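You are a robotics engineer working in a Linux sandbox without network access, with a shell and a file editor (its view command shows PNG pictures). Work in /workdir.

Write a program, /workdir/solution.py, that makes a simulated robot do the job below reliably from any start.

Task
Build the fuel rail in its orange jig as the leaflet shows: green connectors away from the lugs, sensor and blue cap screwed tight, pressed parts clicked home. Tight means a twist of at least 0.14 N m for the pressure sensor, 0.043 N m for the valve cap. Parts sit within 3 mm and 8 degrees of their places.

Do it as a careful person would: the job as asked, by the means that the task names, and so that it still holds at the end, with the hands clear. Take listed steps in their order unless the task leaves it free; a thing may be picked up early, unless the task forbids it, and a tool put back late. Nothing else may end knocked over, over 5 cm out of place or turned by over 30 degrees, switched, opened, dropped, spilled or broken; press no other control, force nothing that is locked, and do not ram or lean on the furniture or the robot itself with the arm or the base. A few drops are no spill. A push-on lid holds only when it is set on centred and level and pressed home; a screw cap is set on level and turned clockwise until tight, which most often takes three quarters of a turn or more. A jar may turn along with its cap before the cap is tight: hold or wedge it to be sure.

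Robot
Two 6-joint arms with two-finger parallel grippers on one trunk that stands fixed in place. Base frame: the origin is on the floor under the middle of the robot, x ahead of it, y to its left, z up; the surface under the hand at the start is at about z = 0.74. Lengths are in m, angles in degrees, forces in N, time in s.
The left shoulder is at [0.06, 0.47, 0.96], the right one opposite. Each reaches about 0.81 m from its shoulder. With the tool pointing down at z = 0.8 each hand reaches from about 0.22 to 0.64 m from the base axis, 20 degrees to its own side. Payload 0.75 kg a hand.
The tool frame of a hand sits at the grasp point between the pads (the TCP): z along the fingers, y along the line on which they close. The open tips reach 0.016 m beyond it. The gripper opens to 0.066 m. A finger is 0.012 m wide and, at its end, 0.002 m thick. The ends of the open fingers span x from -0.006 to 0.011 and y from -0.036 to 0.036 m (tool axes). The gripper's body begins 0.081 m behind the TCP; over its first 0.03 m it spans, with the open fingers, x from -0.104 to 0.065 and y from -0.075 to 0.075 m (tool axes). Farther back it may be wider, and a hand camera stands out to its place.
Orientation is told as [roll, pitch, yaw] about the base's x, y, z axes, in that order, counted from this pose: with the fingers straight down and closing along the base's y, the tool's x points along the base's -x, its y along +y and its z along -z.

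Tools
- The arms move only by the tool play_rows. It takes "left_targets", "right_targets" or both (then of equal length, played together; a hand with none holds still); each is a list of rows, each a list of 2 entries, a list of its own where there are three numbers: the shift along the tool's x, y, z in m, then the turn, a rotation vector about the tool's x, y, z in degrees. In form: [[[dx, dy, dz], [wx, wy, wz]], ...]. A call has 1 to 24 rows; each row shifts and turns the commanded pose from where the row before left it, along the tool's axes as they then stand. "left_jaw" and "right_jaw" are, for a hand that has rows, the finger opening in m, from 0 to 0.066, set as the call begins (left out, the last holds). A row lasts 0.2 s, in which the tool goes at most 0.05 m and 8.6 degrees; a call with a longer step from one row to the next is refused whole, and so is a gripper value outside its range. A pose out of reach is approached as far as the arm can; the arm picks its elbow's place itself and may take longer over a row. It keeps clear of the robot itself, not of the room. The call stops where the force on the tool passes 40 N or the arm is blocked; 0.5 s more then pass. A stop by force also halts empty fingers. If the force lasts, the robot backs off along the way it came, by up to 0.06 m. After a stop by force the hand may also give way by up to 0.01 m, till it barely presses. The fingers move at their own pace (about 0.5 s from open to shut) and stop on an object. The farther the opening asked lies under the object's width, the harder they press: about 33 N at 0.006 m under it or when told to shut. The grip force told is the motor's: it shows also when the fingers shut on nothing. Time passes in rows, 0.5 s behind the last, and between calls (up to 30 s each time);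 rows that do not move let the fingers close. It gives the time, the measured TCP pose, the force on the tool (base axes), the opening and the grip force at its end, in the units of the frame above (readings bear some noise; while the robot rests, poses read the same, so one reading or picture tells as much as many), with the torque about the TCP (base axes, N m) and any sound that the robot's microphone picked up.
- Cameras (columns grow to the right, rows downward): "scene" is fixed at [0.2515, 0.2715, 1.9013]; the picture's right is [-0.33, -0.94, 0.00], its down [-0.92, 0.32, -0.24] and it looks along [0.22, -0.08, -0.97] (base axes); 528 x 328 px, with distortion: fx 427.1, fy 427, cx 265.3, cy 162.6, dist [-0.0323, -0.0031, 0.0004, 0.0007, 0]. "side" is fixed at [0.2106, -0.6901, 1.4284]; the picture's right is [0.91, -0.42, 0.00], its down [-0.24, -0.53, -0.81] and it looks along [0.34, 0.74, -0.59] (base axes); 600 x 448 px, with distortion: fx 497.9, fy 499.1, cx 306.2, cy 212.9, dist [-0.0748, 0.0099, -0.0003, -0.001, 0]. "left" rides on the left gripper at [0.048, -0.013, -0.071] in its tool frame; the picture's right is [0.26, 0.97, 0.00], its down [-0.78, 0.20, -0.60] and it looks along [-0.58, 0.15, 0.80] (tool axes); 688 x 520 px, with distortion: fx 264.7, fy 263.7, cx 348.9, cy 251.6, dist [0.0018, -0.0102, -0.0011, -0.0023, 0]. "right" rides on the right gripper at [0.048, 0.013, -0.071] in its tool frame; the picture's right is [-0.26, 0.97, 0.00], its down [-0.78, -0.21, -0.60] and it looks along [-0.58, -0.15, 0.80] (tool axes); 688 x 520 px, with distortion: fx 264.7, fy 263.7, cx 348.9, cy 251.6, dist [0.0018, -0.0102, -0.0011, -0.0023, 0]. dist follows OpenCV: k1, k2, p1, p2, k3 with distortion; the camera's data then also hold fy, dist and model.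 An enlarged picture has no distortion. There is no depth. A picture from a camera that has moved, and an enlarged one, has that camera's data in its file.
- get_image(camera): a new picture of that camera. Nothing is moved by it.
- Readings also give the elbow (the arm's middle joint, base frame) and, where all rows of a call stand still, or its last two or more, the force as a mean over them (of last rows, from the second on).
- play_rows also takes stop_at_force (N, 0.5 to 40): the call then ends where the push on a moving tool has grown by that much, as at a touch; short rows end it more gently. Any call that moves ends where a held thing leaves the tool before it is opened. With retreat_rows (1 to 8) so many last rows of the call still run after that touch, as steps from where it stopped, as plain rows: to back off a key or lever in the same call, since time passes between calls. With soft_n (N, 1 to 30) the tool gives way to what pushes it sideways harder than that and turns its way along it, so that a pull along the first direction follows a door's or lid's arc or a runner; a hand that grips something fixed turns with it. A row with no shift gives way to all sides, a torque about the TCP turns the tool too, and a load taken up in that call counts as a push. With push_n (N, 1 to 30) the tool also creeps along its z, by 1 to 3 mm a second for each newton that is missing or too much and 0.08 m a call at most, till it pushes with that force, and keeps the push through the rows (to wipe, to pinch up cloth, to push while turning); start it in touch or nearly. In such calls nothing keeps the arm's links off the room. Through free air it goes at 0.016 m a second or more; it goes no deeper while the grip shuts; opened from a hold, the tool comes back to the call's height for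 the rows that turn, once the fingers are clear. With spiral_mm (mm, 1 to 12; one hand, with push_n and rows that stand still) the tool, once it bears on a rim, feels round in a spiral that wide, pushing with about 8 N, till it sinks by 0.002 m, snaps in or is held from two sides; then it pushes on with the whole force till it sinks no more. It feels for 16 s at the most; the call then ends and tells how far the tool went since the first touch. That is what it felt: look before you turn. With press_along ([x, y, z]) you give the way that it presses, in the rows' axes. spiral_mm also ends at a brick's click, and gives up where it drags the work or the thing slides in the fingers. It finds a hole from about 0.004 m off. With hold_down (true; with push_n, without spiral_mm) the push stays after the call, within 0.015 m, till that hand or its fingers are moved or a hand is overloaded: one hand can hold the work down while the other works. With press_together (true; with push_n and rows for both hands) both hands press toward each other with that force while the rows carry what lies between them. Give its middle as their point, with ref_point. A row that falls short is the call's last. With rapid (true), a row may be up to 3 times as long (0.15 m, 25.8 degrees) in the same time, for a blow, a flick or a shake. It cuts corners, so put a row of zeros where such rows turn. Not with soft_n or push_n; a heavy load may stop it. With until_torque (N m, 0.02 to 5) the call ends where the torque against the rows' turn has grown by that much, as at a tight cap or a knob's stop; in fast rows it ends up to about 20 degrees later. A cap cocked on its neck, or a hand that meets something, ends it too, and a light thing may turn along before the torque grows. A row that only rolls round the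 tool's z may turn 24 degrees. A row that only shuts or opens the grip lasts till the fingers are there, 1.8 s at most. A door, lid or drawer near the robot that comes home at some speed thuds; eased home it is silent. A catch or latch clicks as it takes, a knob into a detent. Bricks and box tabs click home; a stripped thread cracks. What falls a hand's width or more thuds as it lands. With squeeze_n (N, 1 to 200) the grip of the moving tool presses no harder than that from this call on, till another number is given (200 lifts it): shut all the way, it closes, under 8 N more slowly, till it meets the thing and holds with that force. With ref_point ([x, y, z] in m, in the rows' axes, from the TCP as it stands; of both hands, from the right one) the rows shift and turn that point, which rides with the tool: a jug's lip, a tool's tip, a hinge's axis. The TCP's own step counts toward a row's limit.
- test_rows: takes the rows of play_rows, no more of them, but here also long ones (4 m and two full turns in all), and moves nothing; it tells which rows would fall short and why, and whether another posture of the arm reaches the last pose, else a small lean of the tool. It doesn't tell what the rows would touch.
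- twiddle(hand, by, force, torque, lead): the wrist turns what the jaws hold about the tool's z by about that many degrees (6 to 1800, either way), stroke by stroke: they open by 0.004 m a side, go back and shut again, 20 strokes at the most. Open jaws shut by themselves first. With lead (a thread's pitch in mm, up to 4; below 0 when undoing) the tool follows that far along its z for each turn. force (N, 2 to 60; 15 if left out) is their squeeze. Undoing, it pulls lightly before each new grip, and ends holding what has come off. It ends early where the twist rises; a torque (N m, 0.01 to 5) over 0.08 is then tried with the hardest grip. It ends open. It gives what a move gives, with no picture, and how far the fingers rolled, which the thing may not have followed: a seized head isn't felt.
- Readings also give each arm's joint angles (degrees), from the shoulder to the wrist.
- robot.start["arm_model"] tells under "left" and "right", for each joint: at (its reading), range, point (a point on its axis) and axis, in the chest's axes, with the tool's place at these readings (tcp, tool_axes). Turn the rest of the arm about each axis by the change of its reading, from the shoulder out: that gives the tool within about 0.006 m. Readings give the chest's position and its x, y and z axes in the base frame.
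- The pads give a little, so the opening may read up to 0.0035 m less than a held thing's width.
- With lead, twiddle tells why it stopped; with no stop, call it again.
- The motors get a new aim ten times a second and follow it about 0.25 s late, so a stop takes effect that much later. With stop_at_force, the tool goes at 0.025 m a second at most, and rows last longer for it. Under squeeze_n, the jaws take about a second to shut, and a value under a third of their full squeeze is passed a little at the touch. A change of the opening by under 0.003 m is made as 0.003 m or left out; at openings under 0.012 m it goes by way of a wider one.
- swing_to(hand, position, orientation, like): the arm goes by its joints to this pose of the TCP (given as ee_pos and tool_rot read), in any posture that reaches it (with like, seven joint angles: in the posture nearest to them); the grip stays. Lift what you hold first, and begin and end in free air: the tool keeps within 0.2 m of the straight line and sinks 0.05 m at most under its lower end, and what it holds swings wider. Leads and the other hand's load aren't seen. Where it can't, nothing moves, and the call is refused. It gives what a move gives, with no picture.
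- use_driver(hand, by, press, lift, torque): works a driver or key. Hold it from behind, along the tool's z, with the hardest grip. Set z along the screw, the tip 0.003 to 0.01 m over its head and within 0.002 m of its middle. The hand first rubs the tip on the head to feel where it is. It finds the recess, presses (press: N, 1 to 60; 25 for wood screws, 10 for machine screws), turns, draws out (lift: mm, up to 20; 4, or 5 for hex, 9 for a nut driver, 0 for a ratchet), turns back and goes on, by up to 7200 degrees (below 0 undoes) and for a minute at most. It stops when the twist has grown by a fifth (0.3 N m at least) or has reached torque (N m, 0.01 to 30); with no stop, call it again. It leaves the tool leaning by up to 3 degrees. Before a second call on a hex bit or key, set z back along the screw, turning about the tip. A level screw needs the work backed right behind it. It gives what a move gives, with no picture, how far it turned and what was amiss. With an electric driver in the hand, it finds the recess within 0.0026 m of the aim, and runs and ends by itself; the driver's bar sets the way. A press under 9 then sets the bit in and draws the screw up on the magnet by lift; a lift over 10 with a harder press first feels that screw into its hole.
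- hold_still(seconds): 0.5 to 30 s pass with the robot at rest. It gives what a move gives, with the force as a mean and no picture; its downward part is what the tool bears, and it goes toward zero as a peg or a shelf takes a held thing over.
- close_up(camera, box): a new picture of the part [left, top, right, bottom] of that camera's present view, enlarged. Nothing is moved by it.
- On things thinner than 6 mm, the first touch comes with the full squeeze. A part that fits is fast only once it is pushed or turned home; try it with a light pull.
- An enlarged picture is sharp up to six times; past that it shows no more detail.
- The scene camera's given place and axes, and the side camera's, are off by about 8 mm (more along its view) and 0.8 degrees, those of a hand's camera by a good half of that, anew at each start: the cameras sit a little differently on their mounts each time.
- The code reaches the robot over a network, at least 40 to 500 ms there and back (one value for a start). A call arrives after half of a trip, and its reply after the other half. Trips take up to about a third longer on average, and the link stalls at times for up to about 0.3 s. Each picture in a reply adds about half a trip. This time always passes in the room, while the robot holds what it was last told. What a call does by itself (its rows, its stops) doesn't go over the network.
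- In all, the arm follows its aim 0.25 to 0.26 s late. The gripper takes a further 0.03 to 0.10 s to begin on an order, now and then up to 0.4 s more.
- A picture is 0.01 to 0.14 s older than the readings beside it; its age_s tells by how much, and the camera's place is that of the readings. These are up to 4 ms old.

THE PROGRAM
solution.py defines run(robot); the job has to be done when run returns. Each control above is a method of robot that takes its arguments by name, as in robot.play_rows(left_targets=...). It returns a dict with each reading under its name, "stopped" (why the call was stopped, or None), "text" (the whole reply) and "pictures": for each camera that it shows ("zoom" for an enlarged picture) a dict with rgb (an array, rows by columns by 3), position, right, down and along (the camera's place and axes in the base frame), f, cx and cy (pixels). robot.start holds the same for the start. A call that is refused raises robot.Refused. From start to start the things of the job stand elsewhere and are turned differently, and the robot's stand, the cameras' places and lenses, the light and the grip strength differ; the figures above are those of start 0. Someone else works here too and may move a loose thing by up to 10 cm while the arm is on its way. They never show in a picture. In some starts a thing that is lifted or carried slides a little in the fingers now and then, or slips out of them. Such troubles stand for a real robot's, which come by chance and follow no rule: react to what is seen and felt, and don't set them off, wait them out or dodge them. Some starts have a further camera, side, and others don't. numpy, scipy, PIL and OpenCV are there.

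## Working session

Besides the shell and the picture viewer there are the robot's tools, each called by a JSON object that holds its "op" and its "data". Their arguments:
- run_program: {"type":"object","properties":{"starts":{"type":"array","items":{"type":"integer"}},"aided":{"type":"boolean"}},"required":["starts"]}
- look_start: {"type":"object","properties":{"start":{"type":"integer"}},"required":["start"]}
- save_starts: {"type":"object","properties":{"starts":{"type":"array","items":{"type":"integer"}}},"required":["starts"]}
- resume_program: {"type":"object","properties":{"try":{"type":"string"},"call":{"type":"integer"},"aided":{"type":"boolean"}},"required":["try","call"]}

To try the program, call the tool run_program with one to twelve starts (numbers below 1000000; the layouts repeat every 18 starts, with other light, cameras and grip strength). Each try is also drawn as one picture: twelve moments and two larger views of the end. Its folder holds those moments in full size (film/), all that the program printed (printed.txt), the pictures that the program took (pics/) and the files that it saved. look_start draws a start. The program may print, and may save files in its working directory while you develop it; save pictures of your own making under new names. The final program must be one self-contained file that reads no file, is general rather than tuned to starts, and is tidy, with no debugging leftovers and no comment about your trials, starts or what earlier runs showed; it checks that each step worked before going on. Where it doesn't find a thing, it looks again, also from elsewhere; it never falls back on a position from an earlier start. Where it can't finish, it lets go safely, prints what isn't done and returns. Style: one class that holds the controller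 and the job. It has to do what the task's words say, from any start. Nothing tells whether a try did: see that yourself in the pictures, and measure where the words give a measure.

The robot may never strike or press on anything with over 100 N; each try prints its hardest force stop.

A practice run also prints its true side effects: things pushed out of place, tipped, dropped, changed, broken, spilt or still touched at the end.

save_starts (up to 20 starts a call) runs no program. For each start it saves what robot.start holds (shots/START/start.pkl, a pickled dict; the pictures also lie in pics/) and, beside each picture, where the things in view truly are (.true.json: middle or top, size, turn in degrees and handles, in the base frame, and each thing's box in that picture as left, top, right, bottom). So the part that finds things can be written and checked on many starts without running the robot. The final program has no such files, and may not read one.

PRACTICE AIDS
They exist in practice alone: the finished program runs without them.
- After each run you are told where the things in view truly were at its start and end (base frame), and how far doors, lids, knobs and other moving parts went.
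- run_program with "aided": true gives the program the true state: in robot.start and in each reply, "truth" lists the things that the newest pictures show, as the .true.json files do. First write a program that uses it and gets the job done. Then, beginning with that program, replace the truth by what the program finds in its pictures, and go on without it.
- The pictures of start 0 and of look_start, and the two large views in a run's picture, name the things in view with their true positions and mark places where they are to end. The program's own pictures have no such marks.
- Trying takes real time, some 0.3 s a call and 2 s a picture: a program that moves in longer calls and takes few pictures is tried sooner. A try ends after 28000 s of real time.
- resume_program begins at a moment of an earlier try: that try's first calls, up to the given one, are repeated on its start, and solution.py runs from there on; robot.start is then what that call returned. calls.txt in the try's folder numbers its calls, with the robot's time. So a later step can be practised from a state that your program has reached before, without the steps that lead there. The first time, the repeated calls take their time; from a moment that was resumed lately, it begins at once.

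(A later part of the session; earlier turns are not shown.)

```bash
cd /workdir && ls && wc -l src/* dev/*.py && cat src/a_base.py src/b_shapes.py
```

```text
build.py
dev
mont.py
pics
runs
shots
solution.py
src
start0
tmp
   137 src/a_base.py
   263 src/b_shapes.py
   195 src/c_vision.py
   320 src/d_control.py
    66 src/e_setup.py
    25 dev/exp1.py
    25 dev/exp2.py
   141 dev/geo.py
    98 dev/harness.py
   981 dev/job.py
    57 dev/kin.py
    53 dev/mod0.py
    45 dev/rig.py
  2406 total
"""Builds the fuel rail in its jig.

The hand cameras do all the seeing: drawings of the parts are fitted to the edges in their pictures.
The jig serves as the gauge that both arms are calibrated against, and as the frame of the work:
x runs along the rail to the inlet, y towards the lugs, z up from the table.
Lengths are in mm, angles in radians unless named as degrees; a pose is a 4 x 4 matrix.
"""
from types import SimpleNamespace as Record

import cv2
import numpy as np
from scipy.spatial import ConvexHull
from scipy.spatial.transform import Rotation

DEG = np.pi / 180


# ---------------------------------------------------------------- poses

def unit(v):
    return v / np.maximum(np.linalg.norm(v, axis=-1, keepdims=True), 1e-12)


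def shift(x=0.0, y=0.0, z=0.0):
    """A pure translation, or a stack of them."""
    offset = np.stack(np.broadcast_arrays(x, y, z), -1)
    pose = np.broadcast_to(np.eye(4), offset.shape[:-1] + (4, 4)).copy()
    pose[..., :3, 3] = offset
    return pose


def turn(axis, angle):
    """A rotation about axis 'x', 'y' or 'z', or a stack of them."""
    i, j = {'x': (1, 2), 'y': (2, 0), 'z': (0, 1)}[axis]
    pose = np.broadcast_to(np.eye(4), np.shape(angle) + (4, 4)).copy()
    pose[..., i, i] = pose[..., j, j] = np.cos(angle)
    pose[..., j, i] = np.sin(angle)
    pose[..., i, j] = -pose[..., j, i]
    return pose


def frame(rotation, position):
    pose = np.eye(4)
    pose[:3, :3], pose[:3, 3] = rotation, position
    return pose


def inverse(pose):
    return np.linalg.inv(pose)


def nudge(step):
    """The pose that a shift and a rotation vector (six numbers) stand for."""
    return frame(Rotation.from_rotvec(step[3:]).as_matrix(), step[:3])


def difference(a, b):
    """The shift and rotation vector that lead from pose a to pose b, in the axes of a."""
    step = inverse(a) @ b
    return np.r_[step[:3, 3], Rotation.from_matrix(step[:3, :3]).as_rotvec()]


def carried(pose, points):
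    return np.asarray(points) @ pose[:3, :3].T + pose[:3, 3]


def adjoint(pose):
    """Takes a small motion given in the frame `pose` to the frame that `pose` is given in."""
    rotation = pose[:3, :3]
    return np.block([[rotation, np.cross(pose[:3, 3], rotation.T).T], [np.zeros((3, 3)), rotation]])


def scatter(lengths, degrees):
    """The covariance of a pose with these standard deviations along and about its axes."""
    return np.diag(np.r_[np.broadcast_to(lengths, 3), np.broadcast_to(degrees, 3) * DEG] ** 2)


def slant(pose):
    """The angle between the z axis of a pose and the vertical."""
    return np.arccos(np.clip(pose[..., 2, 2], -1, 1))


# ---------------------------------------------------------------- the arm

SIDES = {'left': -1.0, 'right': 1.0}
TABLE_HEIGHT = 740.0
UPPER_ARM, FOREARM, HAND = np.array([60.0, 0.0, 300.0]), 300.0, 199.7
CRANK = np.arctan2(UPPER_ARM[0], UPPER_ARM[2])
LEAST_BEND = 16 * DEG
JOINT_LIMITS = np.array([[-150, -60, 22, -150, 12, -168], [150, 67, 150, 150, 122, 168]]) * DEG
JOINT_STIFFNESS = np.array([150, 260, 380, 58, 130, 10]) * 1000.0
FINGERS_DOWN = np.diag([-1.0, 1.0, -1.0])


def links(side, q):
    """The frames of the six joints and of the tool, seen from the shoulder."""
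    waist = turn('z', side * q[0])
    shoulder = waist @ turn('y', q[1])
    elbow = shoulder @ shift(*UPPER_ARM) @ turn('y', q[2])
    forearm = elbow @ shift(z=FOREARM) @ turn('z', side * q[3])
    wrist = forearm @ turn('y', q[4])
    flange = wrist @ turn('z', side * q[5])
    return np.array([waist, shoulder, elbow, forearm, wrist, flange, flange @ shift(z=HAND)])


def joint_axes(side, frames):
    return frames[np.arange(6), :3, [2, 1, 1, 2, 1, 2]] * np.array([side, 1, 1, side, 1, side])[:, None]


def jacobian(side, frames, point):
    """How a point that rides with the tool moves and turns with each joint."""
    axes = joint_axes(side, frames)
    return np.vstack([np.cross(axes, point - frames[:6, :3, 3]).T, axes.T])


def weight_torques(side, q):
    """The torque, in N m, that the arm's own weight puts on each joint."""
    frames = links(side, q)
    axes, torques = joint_axes(side, frames), np.zeros(6)
    for link, mass, centre in ((1, 0.8, (42, 0, 210)), (2, 0.7, (0, 0, 150)), (5, 0.6, (-15, 0, 80))):
        levers = carried(frames[link], centre) - frames[:link + 1, :3, 3]
        torques[:link + 1] += (axes[:link + 1] * np.cross(levers, [0, 0, -0.00981 * mass])).sum(1)
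    return torques


def joints_for(side, poses):
    """Joint angles for tool poses seen from the shoulder, and whether the arm is long enough."""
    wrist = poses[..., :3, 3] - HAND * poses[..., :3, 2]
    radius, upper = np.hypot(wrist[..., 0], wrist[..., 1]), np.linalg.norm(UPPER_ARM)
    cosine = (radius ** 2 + wrist[..., 2] ** 2 - upper ** 2 - FOREARM ** 2) / (2 * upper * FOREARM)
    bend = np.arccos(np.clip(cosine, -1, np.cos(LEAST_BEND)))
    rise = np.arctan2(radius, wrist[..., 2]) - np.arctan2(FOREARM * np.sin(bend), upper + FOREARM * np.cos(bend))
    heading = np.arctan2(wrist[..., 1], wrist[..., 0])
    rest = turn('y', -rise - bend) @ turn('z', -heading) @ poses
    q = [side * heading, rise - CRANK, bend + CRANK, side * np.arctan2(rest[..., 1, 2], rest[..., 0, 2]),
         slant(rest), side * np.arctan2(rest[..., 2, 1], -rest[..., 2, 0])]
    return np.stack(q, -1), cosine <= np.cos(LEAST_BEND)


# ---------------------------------------------------------------- drawings

METAL, PALE, BLACK, ORANGE, RED, AMBER, YELLOW, BRASS, GREEN, BLUE = range(10)
BACKDROP = -1


def solid(corners, paint, step=3.0, foot=False):
    """A convex piece. Each crease sample holds: point, tangent, and for both faces normal, way in and paint."""
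    corners = np.array(corners, float)
    hull = ConvexHull(corners)
    normals, middles = hull.equations[:, :3], corners[hull.simplices].mean(1)
    creases = []
    for a, neighbours in enumerate(hull.neighbors):
        for k, b in enumerate(neighbours):
            start, end = corners[np.delete(hull.simplices[a], k)]
            on_floor = max(start[2], end[2]) < corners[:, 2].min() + 1e-6
            if b < a or normals[a] @ normals[b] > 0.999 or (on_floor and not foot):
                continue
            count, tangent = round(np.linalg.norm(end - start) / step), unit(end - start)
            ways = [unit(way - tangent * (way @ tangent)) for way in middles[[a, b]] - start]
            creases += [np.r_[start + (i + 0.5) / count * (end - start), tangent, normals[a], normals[b],
                              ways[0], ways[1], paint, paint] for i in range(count)]
    planes = np.unique(hull.equations.round(6), axis=0)
    return Record(creases=creases, bands=[], cones=[], planes=[planes], hulls=[corners])


def turned(profile, x=0.0, y=0.0, step=2.0, opaque=True):
    """A round piece from its profile of (radius, height[, paint from here on]), drawn up the outside."""
    knots = np.array([knot[:2] for knot in profile], float)
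    paints = []
    for knot in profile:
        paints.append(knot[2] if len(knot) > 2 else paints[-1])
    ways = unit(np.diff(knots, axis=0))
    creases, bands, cones, hulls = [], [], [], []
    for k in range(1, len(knots) - 1):
        (radius, z), before, after = knots[k], ways[k - 1], ways[k]
        count = max(10, int(2 * np.pi * radius / step))
        for angle in (np.arange(count) + 0.37 * k) * 2 * np.pi / count:
            c, s = np.cos(angle), np.sin(angle)
            flat = np.array([(before[1], -before[0]), (after[1], -after[0]), -before, after])
            creases.append(np.r_[x + radius * c, y + radius * s, z, -s, c, 0,
                                 (flat[:, [0, 0, 1]] * [c, s, 1]).ravel(), paints[k - 1], paints[k]])
    around = np.arange(12) * np.pi / 6
    for low, high, way, paint in zip(knots, knots[1:], ways, paints):
        count = int(np.linalg.norm(high - low) / step * 1.5 + 0.3) if way[1] > 0.3 else 0
        bands += [np.r_[x, y, low + (i + 0.5) / count * (high - low), way, paint] for i in range(count)]
        cones.append(np.r_[x, y, low, high - low])
        if way[1] > 0.3:
            hulls.append(np.vstack([np.c_[x + r * np.cos(around), y + r * np.sin(around), np.full(12, z)]
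                                    for r, z in (low, high)]))
    return Record(creases=creases, bands=bands, cones=cones * opaque, planes=[], hulls=hulls * opaque)


def bulk(corners):
    """A piece that is only in the way; its edges aren't looked for."""
    return Record(creases=[], bands=[], cones=[], planes=[], hulls=[np.array(corners, float)])


def block(x0, x1, y0, y1, z0, z1, chamfer=0.0):
    corners = []
    for x, dx in ((x0, chamfer), (x1, -chamfer)):
        for y, dy in ((y0, chamfer), (y1, -chamfer)):
            corners += [(u, v, z) for u, v in ((x + dx, y), (x, y + dy)) for z in (z0, z1 - chamfer)]
            corners.append((x + dx, y + dy, z1))
    return np.unique(corners, axis=0)


def plate(x, y, half_x, half_y, radius, z0, z1):
    return [(x + sx * (half_x - radius + radius * np.cos(a)), y + sy * (half_y - radius + radius * np.sin(a)), z)
            for sx in (1, -1) for sy in (1, -1) for a in np.arange(4) * np.pi / 6 for z in (z0, z1)]


def hexagon(x, y, flats, z0, z1, phase=0.0):
    return [(x + flats / 3 ** 0.5 * np.cos(a), y + flats / 3 ** 0.5 * np.sin(a), z)
            for a in np.arange(6) * np.pi / 3 + phase for z in (z0, z1)]


def drawing(*pieces):
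    """Pieces joined to one drawing."""
    def stack(name, width):
        return np.array([row for piece in pieces for row in getattr(piece, name)]).reshape(-1, width)

    planes = [group for piece in pieces for group in piece.planes]
    hulls = [hull for piece in pieces for hull in piece.hulls]
    corners = np.vstack(hulls)
    middle = (corners.min(0) + corners.max(0)) / 2
    return Record(creases=stack('creases', 20), bands=stack('bands', 7), cones=stack('cones', 6),
                  planes=np.vstack(planes + [np.zeros((0, 4))]), firsts=np.cumsum([0] + list(map(len, planes)))[:-1],
                  hulls=hulls, corners=corners, middle=middle, radius=np.linalg.norm(corners - middle, axis=1).max())


def hidden(shape, points, eye):
    """Which points the drawing hides from the eye."""
    sight, covered = eye - points, np.zeros(len(points), bool)
    if len(shape.planes):
        slope = sight @ shape.planes[:, :3].T
        entering = slope < -1e-9
        crossing = -(points @ shape.planes[:, :3].T + shape.planes[:, 3]) / np.where(abs(slope) < 1e-9, 1e-9, slope)
        enter = np.maximum.reduceat(np.where(entering, crossing, 0), shape.firsts, 1)
        leave = np.minimum.reduceat(np.where(entering, 1, crossing), shape.firsts, 1)
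        covered |= (np.maximum(enter, 0) < np.minimum(leave, 1)).any(1)
    if len(shape.cones):
        x, y, r, z, dr, dz = shape.cones.T
        climb = np.where(abs(sight[:, 2:]) < 1e-4, 1e-4, sight[:, 2:])
        t0, dt = (z - points[:, 2:]) / climb, dz / climb
        ax, ay = points[:, :1] + t0 * sight[:, :1] - x, points[:, 1:2] + t0 * sight[:, 1:2] - y
        bx, by = dt * sight[:, :1], dt * sight[:, 1:2]
        a, b = bx * bx + by * by - dr * dr + 1e-12, ax * bx + ay * by - r * dr
        square = b * b - a * (ax * ax + ay * ay - r * r)
        for sign in (1, -1):
            s = (sign * np.sqrt(np.maximum(square, 0)) - b) / a
            covered |= ((square > 0) & (s >= 0) & (s <= 1) & (t0 + s * dt > 0) & (t0 + s * dt < 1)).any(1)
    return covered


def outline(shape, eye):
    """The edges facing the eye, as rows of point, tangent, way across, outward way, paint before and after."""
    c = shape.creases
    sight = unit(eye - c[:, :3])
    first, second = (c[:, 6:9] * sight).sum(1) > 0.02, (c[:, 9:12] * sight).sum(1) > 0.02
    across = c[:, 15:18] * second[:, None] - c[:, 12:15] * first[:, None]
    across[second & ~first] *= -1
    rows = [np.c_[c[:, :6], across, unit(c[:, 6:9] + c[:, 9:12]), np.where(first, c[:, 18], c[:, 19]),
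                  np.where(first & second, c[:, 19], BACKDROP)][first | second]]
    x, y, r, z, dr, dz, paint = shape.bands.T
    grazing = (r - dr / dz * (z - eye[2])) / np.maximum(np.hypot(eye[0] - x, eye[1] - y), 1e-6)
    for sign in (1, -1):
        angle = np.arctan2(eye[1] - y, eye[0] - x) + sign * np.arccos(np.clip(grazing, -1, 1))
        cos, sin = np.cos(angle), np.sin(angle)
        normal = np.c_[dz * cos, dz * sin, -dr]
        rows.append(np.c_[x + r * cos, y + r * sin, z, dr * cos, dr * sin, dz, normal, normal,
                          paint, np.full(len(x), BACKDROP)][abs(grazing) < 0.97])
    return np.vstack(rows)


# ---------------------------------------------------------------- the things of the job

RAIL_SEAT = shift(z=26.0)
HOLDER_X, HOLDER_Y, HOLDER_TOP = 290.0, 65.0, 20.0
HOLDER_HOLES = [(side * HOLDER_X, HOLDER_Y + (k - 1.5) * 58, radius)
                for side, radii in ((-1, [7.1] * 4), (1, [6.6, 6.2, 5.5, 5.5])) for k, radius in enumerate(radii)]
CUPS = (-139.5, -46.5, 46.5, 139.5)
ORANGE_BLOCKS = [(-18, 18, -22, 22)] + [box for s in (1, -1) for box in (
    (93 * s - 14, 93 * s + 14, -12, 41), (165 * s - 18, 165 * s + 18, -22, 22))]


def fixture_drawing():
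    """The jig and the two strips of holes beside it."""
    pieces = [solid(plate(0, 9, 215, 49, 6, 0, 8), PALE, 8)]
    pieces += [solid(block(*box, 8, 26, 2.7), ORANGE, 5, foot=True) for box in ORANGE_BLOCKS]
    for s in (1, -1):
        cheek = ((12.5, 26), (22, 26), (22, 39), (15.5, 39), (12.5, 34.2))
        pieces += [solid([(165 * s + x, side * y, z) for x in (-12, 12) for y, z in cheek], ORANGE, 4)
                   for side in (1, -1)]
        stop = ((190.5, 8), (200, 8), (200, 39), (193.5, 39), (190.5, 34.2))
        pieces.append(solid([(s * x, y, z) for y in (-14, 14) for x, z in stop], ORANGE, 4, foot=True))
        pieces.append(solid(plate(s * HOLDER_X, HOLDER_Y, 26, 122, 7, 0, 6), PALE, 9))
        pieces.append(solid(plate(s * HOLDER_X, HOLDER_Y, 15, 102.6, 1.5, 6, HOLDER_TOP), PALE, 9))
        pieces += [bulk(hexagon(206.5 * s, 9 + y, 10, 8, 13)) for y in (-40, 40)]
        pieces += [bulk(hexagon(s * HOLDER_X + x, HOLDER_Y + y, 10, 6, 11)) for x in (-17, 17) for y in (-112, 112)]
    pieces += [turned([(r + 1, HOLDER_TOP, PALE), (r, HOLDER_TOP), (r - 0.1, HOLDER_TOP - 1)], x, y, opaque=False)
               for x, y, r in HOLDER_HOLES]
    return drawing(*pieces)


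def rail_drawing():
    def boss(x, radius, top, mouth, bore):
        return turned([(radius + 1, 18, METAL), (radius, 18), (radius, top - 0.6), (radius - 0.6, top),
                       (mouth, top), (bore, top - mouth + bore), (bore, 18)], x, step=2.5)

    pieces = [solid(block(-190, 190, -12, 12, 0, 18, 2.8), METAL, 5)]
    pieces += [boss(x, 10.1, 32, 8.5, 6.9) for x in CUPS] + [boss(0, 11, 28, 7.4, 6.1), boss(93, 9.4, 28, 7.2, 5.8)]
    for x in (-93, 93):
        pieces.append(solid(plate(x, 22, 12, 17, 3, 0, 10), METAL))
        pieces.append(turned([(6.2, 10, METAL), (5.2, 10), (5.1, 9)], x, 25, opaque=False))
    pieces.append(turned([(4, 18, METAL), (4, 41.2), (5.2, 42.4), (4, 43.6), (4, 56.5), (3, 58), (0, 58)], 179))
    pieces.append(solid(hexagon(-93, 0, 13, 18, 27, 30 * DEG), BRASS, foot=True))
    pieces.append(turned([(3.9, 27, BRASS), (3.9, 35.2), (3.1, 36), (0, 36)], -93))
    return drawing(*pieces)


def injector_drawing():
    """O-ring end at the origin, connector towards -y."""
    connector = carried(shift(z=33.5) @ turn('x', 114 * DEG), block(-6.2, 6.2, -5.7, 5.7, 5.5, 27.3))
    body = [(0, 0, METAL), (4.8, 0), (6.6, 2), (6.6, 3.5, BLUE), (6.6, 5.4, METAL), (6.6, 11, BLACK), (8.3, 11),
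            (8.3, 45), (7.8, 45, METAL), (7.8, 55), (4.7, 55), (4.7, 77), (3.7, 78), (0, 78)]
    return drawing(turned(body), solid(connector, GREEN, 2, foot=True))


def sensor_drawing():
    top = [(8, 18, BRASS), (8, 20), (10.4, 20), (10.4, 26), (9.4, 27), (8.3, 27, BLACK), (8.3, 44), (7.3, 45), (0, 45)]
    return drawing(turned([(0, 0, BRASS), (5.5, 0), (5.5, 9.4)]),
                   solid(hexagon(0, 0, 24, 9.4, 18), BRASS, 2, foot=True), turned(top))


def cap_drawing(radius, height, paint):
    return drawing(turned([(0, 0, paint), (radius, 0), (radius, height - 0.9), (radius - 0.9, height), (0, height)],
                          step=1.5))


FIXTURE = fixture_drawing()
DRAWINGS = {
    'rail': rail_drawing(),
    'injector': injector_drawing(),
    'sensor': sensor_drawing(),
    'damper': drawing(turned([(0, 0, METAL), (5.3, 0), (5.3, 10), (11, 10), (15.8, 13), (15.8, 26), (11.7, 32),
                              (0, 32)])),
    'bush': drawing(turned([(0, 0, BLACK), (3.6, 0), (4.8, 1.2), (4.8, 8), (8.7, 8), (8.7, 22), (0, 22)], step=1.5)),
    'ring': drawing(turned([(5.2, 1, AMBER), (5.2, 0), (10.5, 0), (10.5, 9.4), (9.9, 10), (6.3, 10), (5.2, 8.9),
                            (5.2, 1)], step=1.5)),
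    'nozzle cap': cap_drawing(7.3, 18, YELLOW),
    'inlet cap': cap_drawing(7.4, 17.5, RED),
    'valve cap': cap_drawing(7.1, 15.5, BLUE),
}

# Sections of a finger in the tool frame: z, x from, x to, inner face beyond half the opening, thickness.
FINGER = np.array([(15.8, -1.5, 8.5, 0.1, 1.6), (-24.6, -15.7, 16.4, 3.9, 15.6), (-45, -27, 28, 5, 23),
                   (-66, -31, 31, 5, 23)])
TIP, PAD_X = FINGER[0, 0], 3.5
HAND_BLOCKS = [(-42, 42, -75, 75, -125, -72), (-104, -30, -26, 26, -135, -81), (30, 66, -28, 28, -95, -62),
               (-36, 36, -36, 36, -235, -120)]


def finger_corners(side, opening, sections=FINGER):
    return np.array([(x, side * (opening / 2 + inner + depth), z) for z, x0, x1, inner, thickness in sections
                     for x in (x0, x1) for depth in (0, thickness)])


def fingertip_drawing(opening):
    """The front part of both fingers, with the window in their inner faces."""
    pieces = []
    for side in (1, -1):
        pieces.append(solid(finger_corners(side, opening, FINGER[:2]), BLACK, 1.0))
        apex = np.array([3.0, side * (opening / 2 + 2.1), -5.7])
        window = []
        for x in (6.8, -6.1):
            way = np.array([x, side * (opening / 2 + 3.85), -24.6]) - apex
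            window += [np.r_[apex + t * way, unit(way), 0, -side, 0, 0, -side, 0, -1, 0, 0, 1, 0, 0, BLACK, BLACK]
                       for t in np.linspace(0.05, 0.95, 18)]
        pieces.append(Record(creases=window, bands=[], cones=[], planes=[], hulls=[]))
    return drawing(*pieces)


def skin(x0, x1, y0, y1, z0, z1, step):
    """Points on the faces of a box."""
    grid = np.stack(np.meshgrid(*[np.linspace(a, b, int(np.ceil((b - a) / step)) + 1)
                                  for a, b in ((x0, x1), (y0, y1), (z0, z1))]), -1).reshape(-1, 3)
    return grid[((grid == (x0, y0, z0)) | (grid == (x1, y1, z1))).any(1)]


def finger_skin():
    """Points on the finger at +y of a shut hand."""
    layers = []
    for z in np.r_[np.arange(TIP, -10, -2.5), np.arange(-12, -67, -6)]:
        x0, x1, inner, thickness = [np.interp(-z, -FINGER[:, 0], column) for column in FINGER.T[1:]]
        layers.append(skin(x0, x1, inner, inner + thickness, z, z, 4 if z > -10 else 8))
    return np.vstack(layers)


FINGER_SKIN = finger_skin()
HAND_SKIN = np.vstack([skin(*box, 16) for box in HAND_BLOCKS])
```

```bash
cd /workdir && cat src/c_vision.py
```

```text
# ---------------------------------------------------------------- seeing

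PAINT_HUES = np.array([0, 0, 0, 40, 29, 60, 83, 75, 174, 238]) * DEG
PAINT_DEPTHS = np.array([1, 1, 1, 0.98, 1.25, 1.16, 1.3, 0.78, 0.75, 0.76])


def project(view, points):
    """Pixels of points that are given in the camera's frame."""
    return points[..., :2] / np.maximum(points[..., 2:], 2.0) * view.focal + view.centre


def rays(view, pixels):
    """The directions in the world that these pixels look along."""
    flat = (np.asarray(pixels) - view.centre) / view.focal
    return np.concatenate([flat, np.ones_like(flat[..., :1])], -1) @ view.pose[:3, :3].T


def on_level(view, pixels, height):
    """Where these pixels' rays meet a level."""
    way, eye = rays(view, pixels), view.pose[:3, 3]
    return eye + way * ((height - eye[2]) / np.minimum(way[..., 2:], -1e-3))


def fill(image, pixels, value):
    corners = cv2.convexHull(np.clip(pixels * 8, -1e6, 1e6).round().astype(np.int32))
    cv2.fillConvexPoly(image, corners, value, shift=3)


def in_sight(view, points):
    """The pixels of points given in the camera's frame, and whether these are in the picture and past the fingers."""
    pixels = project(view, points)
    whole = np.clip(pixels.round(), 0, np.array(view.masked.shape[::-1]) - 1).astype(int)
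    return pixels, (points[..., 2] > 20) & (view.masked[whole[..., 1], whole[..., 0]] == 0)


def tones_of(rgb, grey):
    """Log brightness and two log colour ratios, all zero for the table's grey."""
    logs = cv2.log(cv2.GaussianBlur(rgb.astype(np.float32), (0, 0), 0.8) * np.float32(128 / grey) + 8)
    mix = np.float32([[1 / 3, 1 / 3, 1 / 3, -np.log(136)], [1, -1, 0, 0], [0.5, 0.5, -1, 0]])
    return cv2.transform(logs, mix)


def likeness(tones, paint, width=12 * DEG):
    """How well tones agree with a paint, from 0 to 1."""
    light, a, b = np.moveaxis(tones, -1, 0)
    depth = np.hypot(a, b) + 1e-6
    agreement = (a * np.cos(PAINT_HUES[paint]) + b * np.sin(PAINT_HUES[paint])) / depth
    coloured = np.exp((agreement - 1) / width ** 2) * np.clip(depth / PAINT_DEPTHS[paint] / 0.3 - 1, 0, 1)
    plain = np.clip((0.5 - depth) / 0.2, 0, 1)
    return np.where(paint > BLACK, coloured, np.where(paint == BLACK, plain * np.clip(-light / 0.3 - 0.7, 0, 1), plain))


def edges(view, shape, pose, blockers=()):
    """The edges of a drawing that the picture can show, where the (drawing, pose) blockers let it."""
    to_camera = inverse(view.pose) @ pose
    eye = inverse(to_camera)[:3, 3]
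    rows = outline(shape, eye)
    rows = rows[in_sight(view, carried(to_camera, rows[:, :3]))[1]]
    rows = rows[~hidden(shape, rows[:, :3] + 0.25 * rows[:, 9:12], eye)]
    for other, other_pose in blockers:
        to_other = inverse(other_pose) @ pose
        points, other_eye = carried(to_other, rows[:, :3] + 0.8 * unit(eye - rows[:, :3])), carried(to_other, eye)
        near = np.linalg.norm(np.cross(other.middle - other_eye, unit(points - other_eye)), axis=1) < other.radius
        if near.any():
            near[near] = hidden(other, points[near], other_eye)
            rows = rows[~near]
    return rows


def trace(view, rows, pose):
    """Pixels of edge rows, the way across each, and how fast it moves that way with the drawing's pose."""
    to_camera = inverse(view.pose) @ pose
    rotation, points = to_camera[:3, :3], carried(to_camera, rows[:, :3])
    pixels = project(view, points)
    along = unit(project(view, points + 0.05 * rows[:, 3:6] @ rotation.T) - pixels)
    across = along[:, ::-1] * [1, -1]
    way = ((project(view, points + 0.05 * rows[:, 6:9] @ rotation.T) - pixels) * across).sum(1)
    across *= np.where(way < 0, -1, 1)[:, None]
    pull = np.c_[across, -(across * points[:, :2]).sum(1) / points[:, 2]] * (view.focal / points[:, 2:]) @ rotation
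    return pixels, across, np.c_[pull, np.cross(rows[:, :3], pull)]


def misses(view, rows, pixels, across, width):
    """How far the picture's edge lies from each drawn one, and how sure it is that there is one."""
    steps = np.arange(-int(3 * width) - 5, int(3 * width) + 6)
    profile = 0
    for aside in (-2, 0, 2):
        at = pixels[:, None] + across[:, None] * steps[:, None] + aside * across[:, None, ::-1] * [1, -1]
        profile = profile + cv2.remap(view.tones, at.astype(np.float32), None, cv2.INTER_LINEAR,
                                      borderMode=cv2.BORDER_REPLICATE) / 3
    tints = np.exp(profile[..., :1] * 0.5) * profile * [0, 0.7, 0.7] + np.exp(profile[..., :1] * 0.5) * [2, 0, 0]
    slope = np.linalg.norm(tints[:, 2:] - tints[:, :-2], axis=2)[:, 1:-1] / 2
    before, here, after = slope[:, :-2], slope[:, 1:-1], slope[:, 2:]
    peak = (here >= before) & (here > after)
    offsets = steps[3:-3] + np.where(peak, 0.5 * (before - after) / np.minimum(before - 2 * here + after, -1e-9), 0)
    inner, outer = rows[:, 12:13].astype(int), rows[:, 13:14].astype(int)
    beyond = np.where(outer == BACKDROP, 1 - 0.8 * (inner > BLACK) * likeness(profile[:, 6:], inner),
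                      0.1 + 0.9 * likeness(profile[:, 6:], outer))
    darker = np.where((inner == BLACK) & (outer == BACKDROP) & (profile[:, :-6, 0] > profile[:, 6:, 0]), 0.3, 1)
    strength = peak * here ** 2 / (here ** 2 + 0.018 ** 2) * (0.1 + 0.9 * likeness(profile[:, :-6], inner))
    weights = strength * beyond * darker * np.exp(-0.5 * (offsets / width) ** 2)
    total = weights.sum(1)
    return (weights * offsets).sum(1) / (total + 1e-9), total / (total + 0.15)


def refine(views, shape, pose, doubt, widths=(3, 2, 1.5, 1, 1), blockers=(), expected=None):
    """Moves a drawing onto its edges in the views; `doubt` is the covariance of the expected pose at its middle."""
    expected = pose if expected is None else expected
    to_middle = adjoint(shift(*-shape.middle))
    belief = to_middle.T @ np.linalg.inv(doubt) @ to_middle
    seen, evidence, support = [], np.zeros((6, 6)), [np.zeros(1)]
    for k, width in enumerate(widths):
        if k % 3 == 0:
            seen = [(view, edges(view, shape, pose, blockers)) for view in views]
            seen = [(view, rows) for view, rows in seen if len(rows) > 5]
        evidence, pull, support = np.zeros((6, 6)), belief @ difference(pose, expected), [np.zeros(1)]
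        for view, rows in seen:
            pixels, across, slopes = trace(view, rows, pose)
            offsets, sure = misses(view, rows, pixels, across, width)
            weighted = slopes.T * sure / (2 * width) ** 2
            evidence += weighted @ slopes
            pull += weighted @ offsets
            support.append(sure[rows[:, 12] != rows[:, 13]])
        pose = pose @ nudge(np.linalg.solve(evidence + belief, pull))
    support, stray = np.concatenate(support), difference(pose, expected)
    return Record(pose=pose, score=support.mean(), count=len(support), evidence=evidence,
                  stray=np.sqrt(stray @ belief @ stray))


def edge_distances(tones):
    """For eight directions, each pixel's distance to the nearest edge that is crossed in that direction."""
    gx, gy = cv2.Sobel(tones, -1, 1, 0), cv2.Sobel(tones, -1, 0, 1)
    best = ((gx * gx + gy * gy) * np.float32([1, 0.4, 0.4])).argmax(2)[..., None]
    gx, gy = np.take_along_axis(gx, best, 2)[..., 0], np.take_along_axis(gy, best, 2)[..., 0]
    lines = cv2.Canny((gx * 1000).astype(np.int16), (gy * 1000).astype(np.int16), 110, 180, L2gradient=True) > 0
    direction = np.arctan2(gy, gx) * 8 / np.pi
    return np.stack([cv2.distanceTransform(np.uint8(~(lines & (abs((direction - k + 4) % 8 - 4) < 0.9))),
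                                           cv2.DIST_L2, 3) for k in range(8)])


def direction_bins(across):
    return np.round(np.arctan2(across[:, 1], across[:, 0]) * 8 / np.pi).astype(int) % 8


def search(view, shape, pose, doubt, rng, blockers=()):
    """Finds a drawing that may lie many pixels off, by breeding the poses whose outline comes nearest to edges."""
    rows = edges(view, shape, pose, blockers)
    rows = rows[rows[:, 12] != rows[:, 13]]
    rows = rows[::max(1, len(rows) // 150)]
    if len(rows) < 20:
        return pose
    if not hasattr(view, 'distances'):
        view.distances = edge_distances(view.tones)
    pixels, across, _ = trace(view, rows, pose)
    root = adjoint(shift(*shape.middle)) @ np.linalg.cholesky(doubt)
    slopes = np.stack([project(view, carried(inverse(view.pose) @ pose @ nudge(1e-3 * step), rows[:, :3])) - pixels
                       for step in root.T]) * 1e3
    reach = max(np.sqrt((slopes ** 2).sum((0, 2)).mean()), 4.0)
    bins, last = direction_bins(across), np.array(view.masked.shape[::-1]) - 1
    trials = rng.normal(size=(2000, 6))
    for cap in np.geomspace(min(reach, 25), 3, 3 + int(2 * np.log2(reach / 3))):
        at = np.clip(pixels + np.tensordot(trials, slopes, 1) + 0.5, 0, last).astype(int)
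        cost = np.minimum(view.distances[bins, at[..., 1], at[..., 0]], cap).mean(1) / cap
        best = trials[np.argsort(cost + 0.002 * (trials ** 2).sum(1))[:40]]
        trials = np.vstack([best, best[rng.integers(0, 20, 500)] +
                            0.6 * rng.multivariate_normal(np.zeros(6), np.cov(best.T), 500)])
    return pose @ nudge(root @ trials[0])


def plan_view(view, image, height, corner, size, cell):
    """A picture redrawn from above as if all of it lay at one height, and which cells it shows."""
    x, y = np.meshgrid(corner[0] + cell * np.arange(size[0]), corner[1] + cell * np.arange(size[1]))
    points = carried(inverse(view.pose), np.stack([x, y, np.full(x.shape, height)], -1))
    pixels, shown = in_sight(view, points)
    return cv2.remap(image, pixels.astype(np.float32), None, cv2.INTER_LINEAR), shown


def jig_guess(view):
    """The level pose at which the jig's blocks best cover what is orange in the picture, and how well."""
    cell, half = 4.0, 56
    corner = view.pose[:2, 3] - 640
    orange = np.float32(likeness(view.tones, ORANGE, 9 * DEG))
    orange, shown = plan_view(view, orange, 22.0, corner, (320, 320), cell)
    orange = cv2.GaussianBlur(np.float32(orange * shown), (0, 0), 1.5)
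    best = Record(score=0.0, pose=None)
    for yaw in np.arange(0, 360, 4) * DEG:
        pattern = np.zeros((2 * half + 1, 2 * half + 1), np.float32)
        for box in ORANGE_BLOCKS + [(190, 200, -14, 14), (-200, -190, -14, 14)]:
            fill(pattern, carried(turn('z', yaw), block(*box, 0, 1))[:, :2] / cell + half, 1.0)
        _, score, _, at = cv2.minMaxLoc(cv2.matchTemplate(orange, pattern / pattern.sum(), cv2.TM_CCORR))
        if score > best.score:
            best = Record(score=score, pose=shift(*(corner + (np.array(at) + half) * cell)) @ turn('z', yaw))
    return best
```

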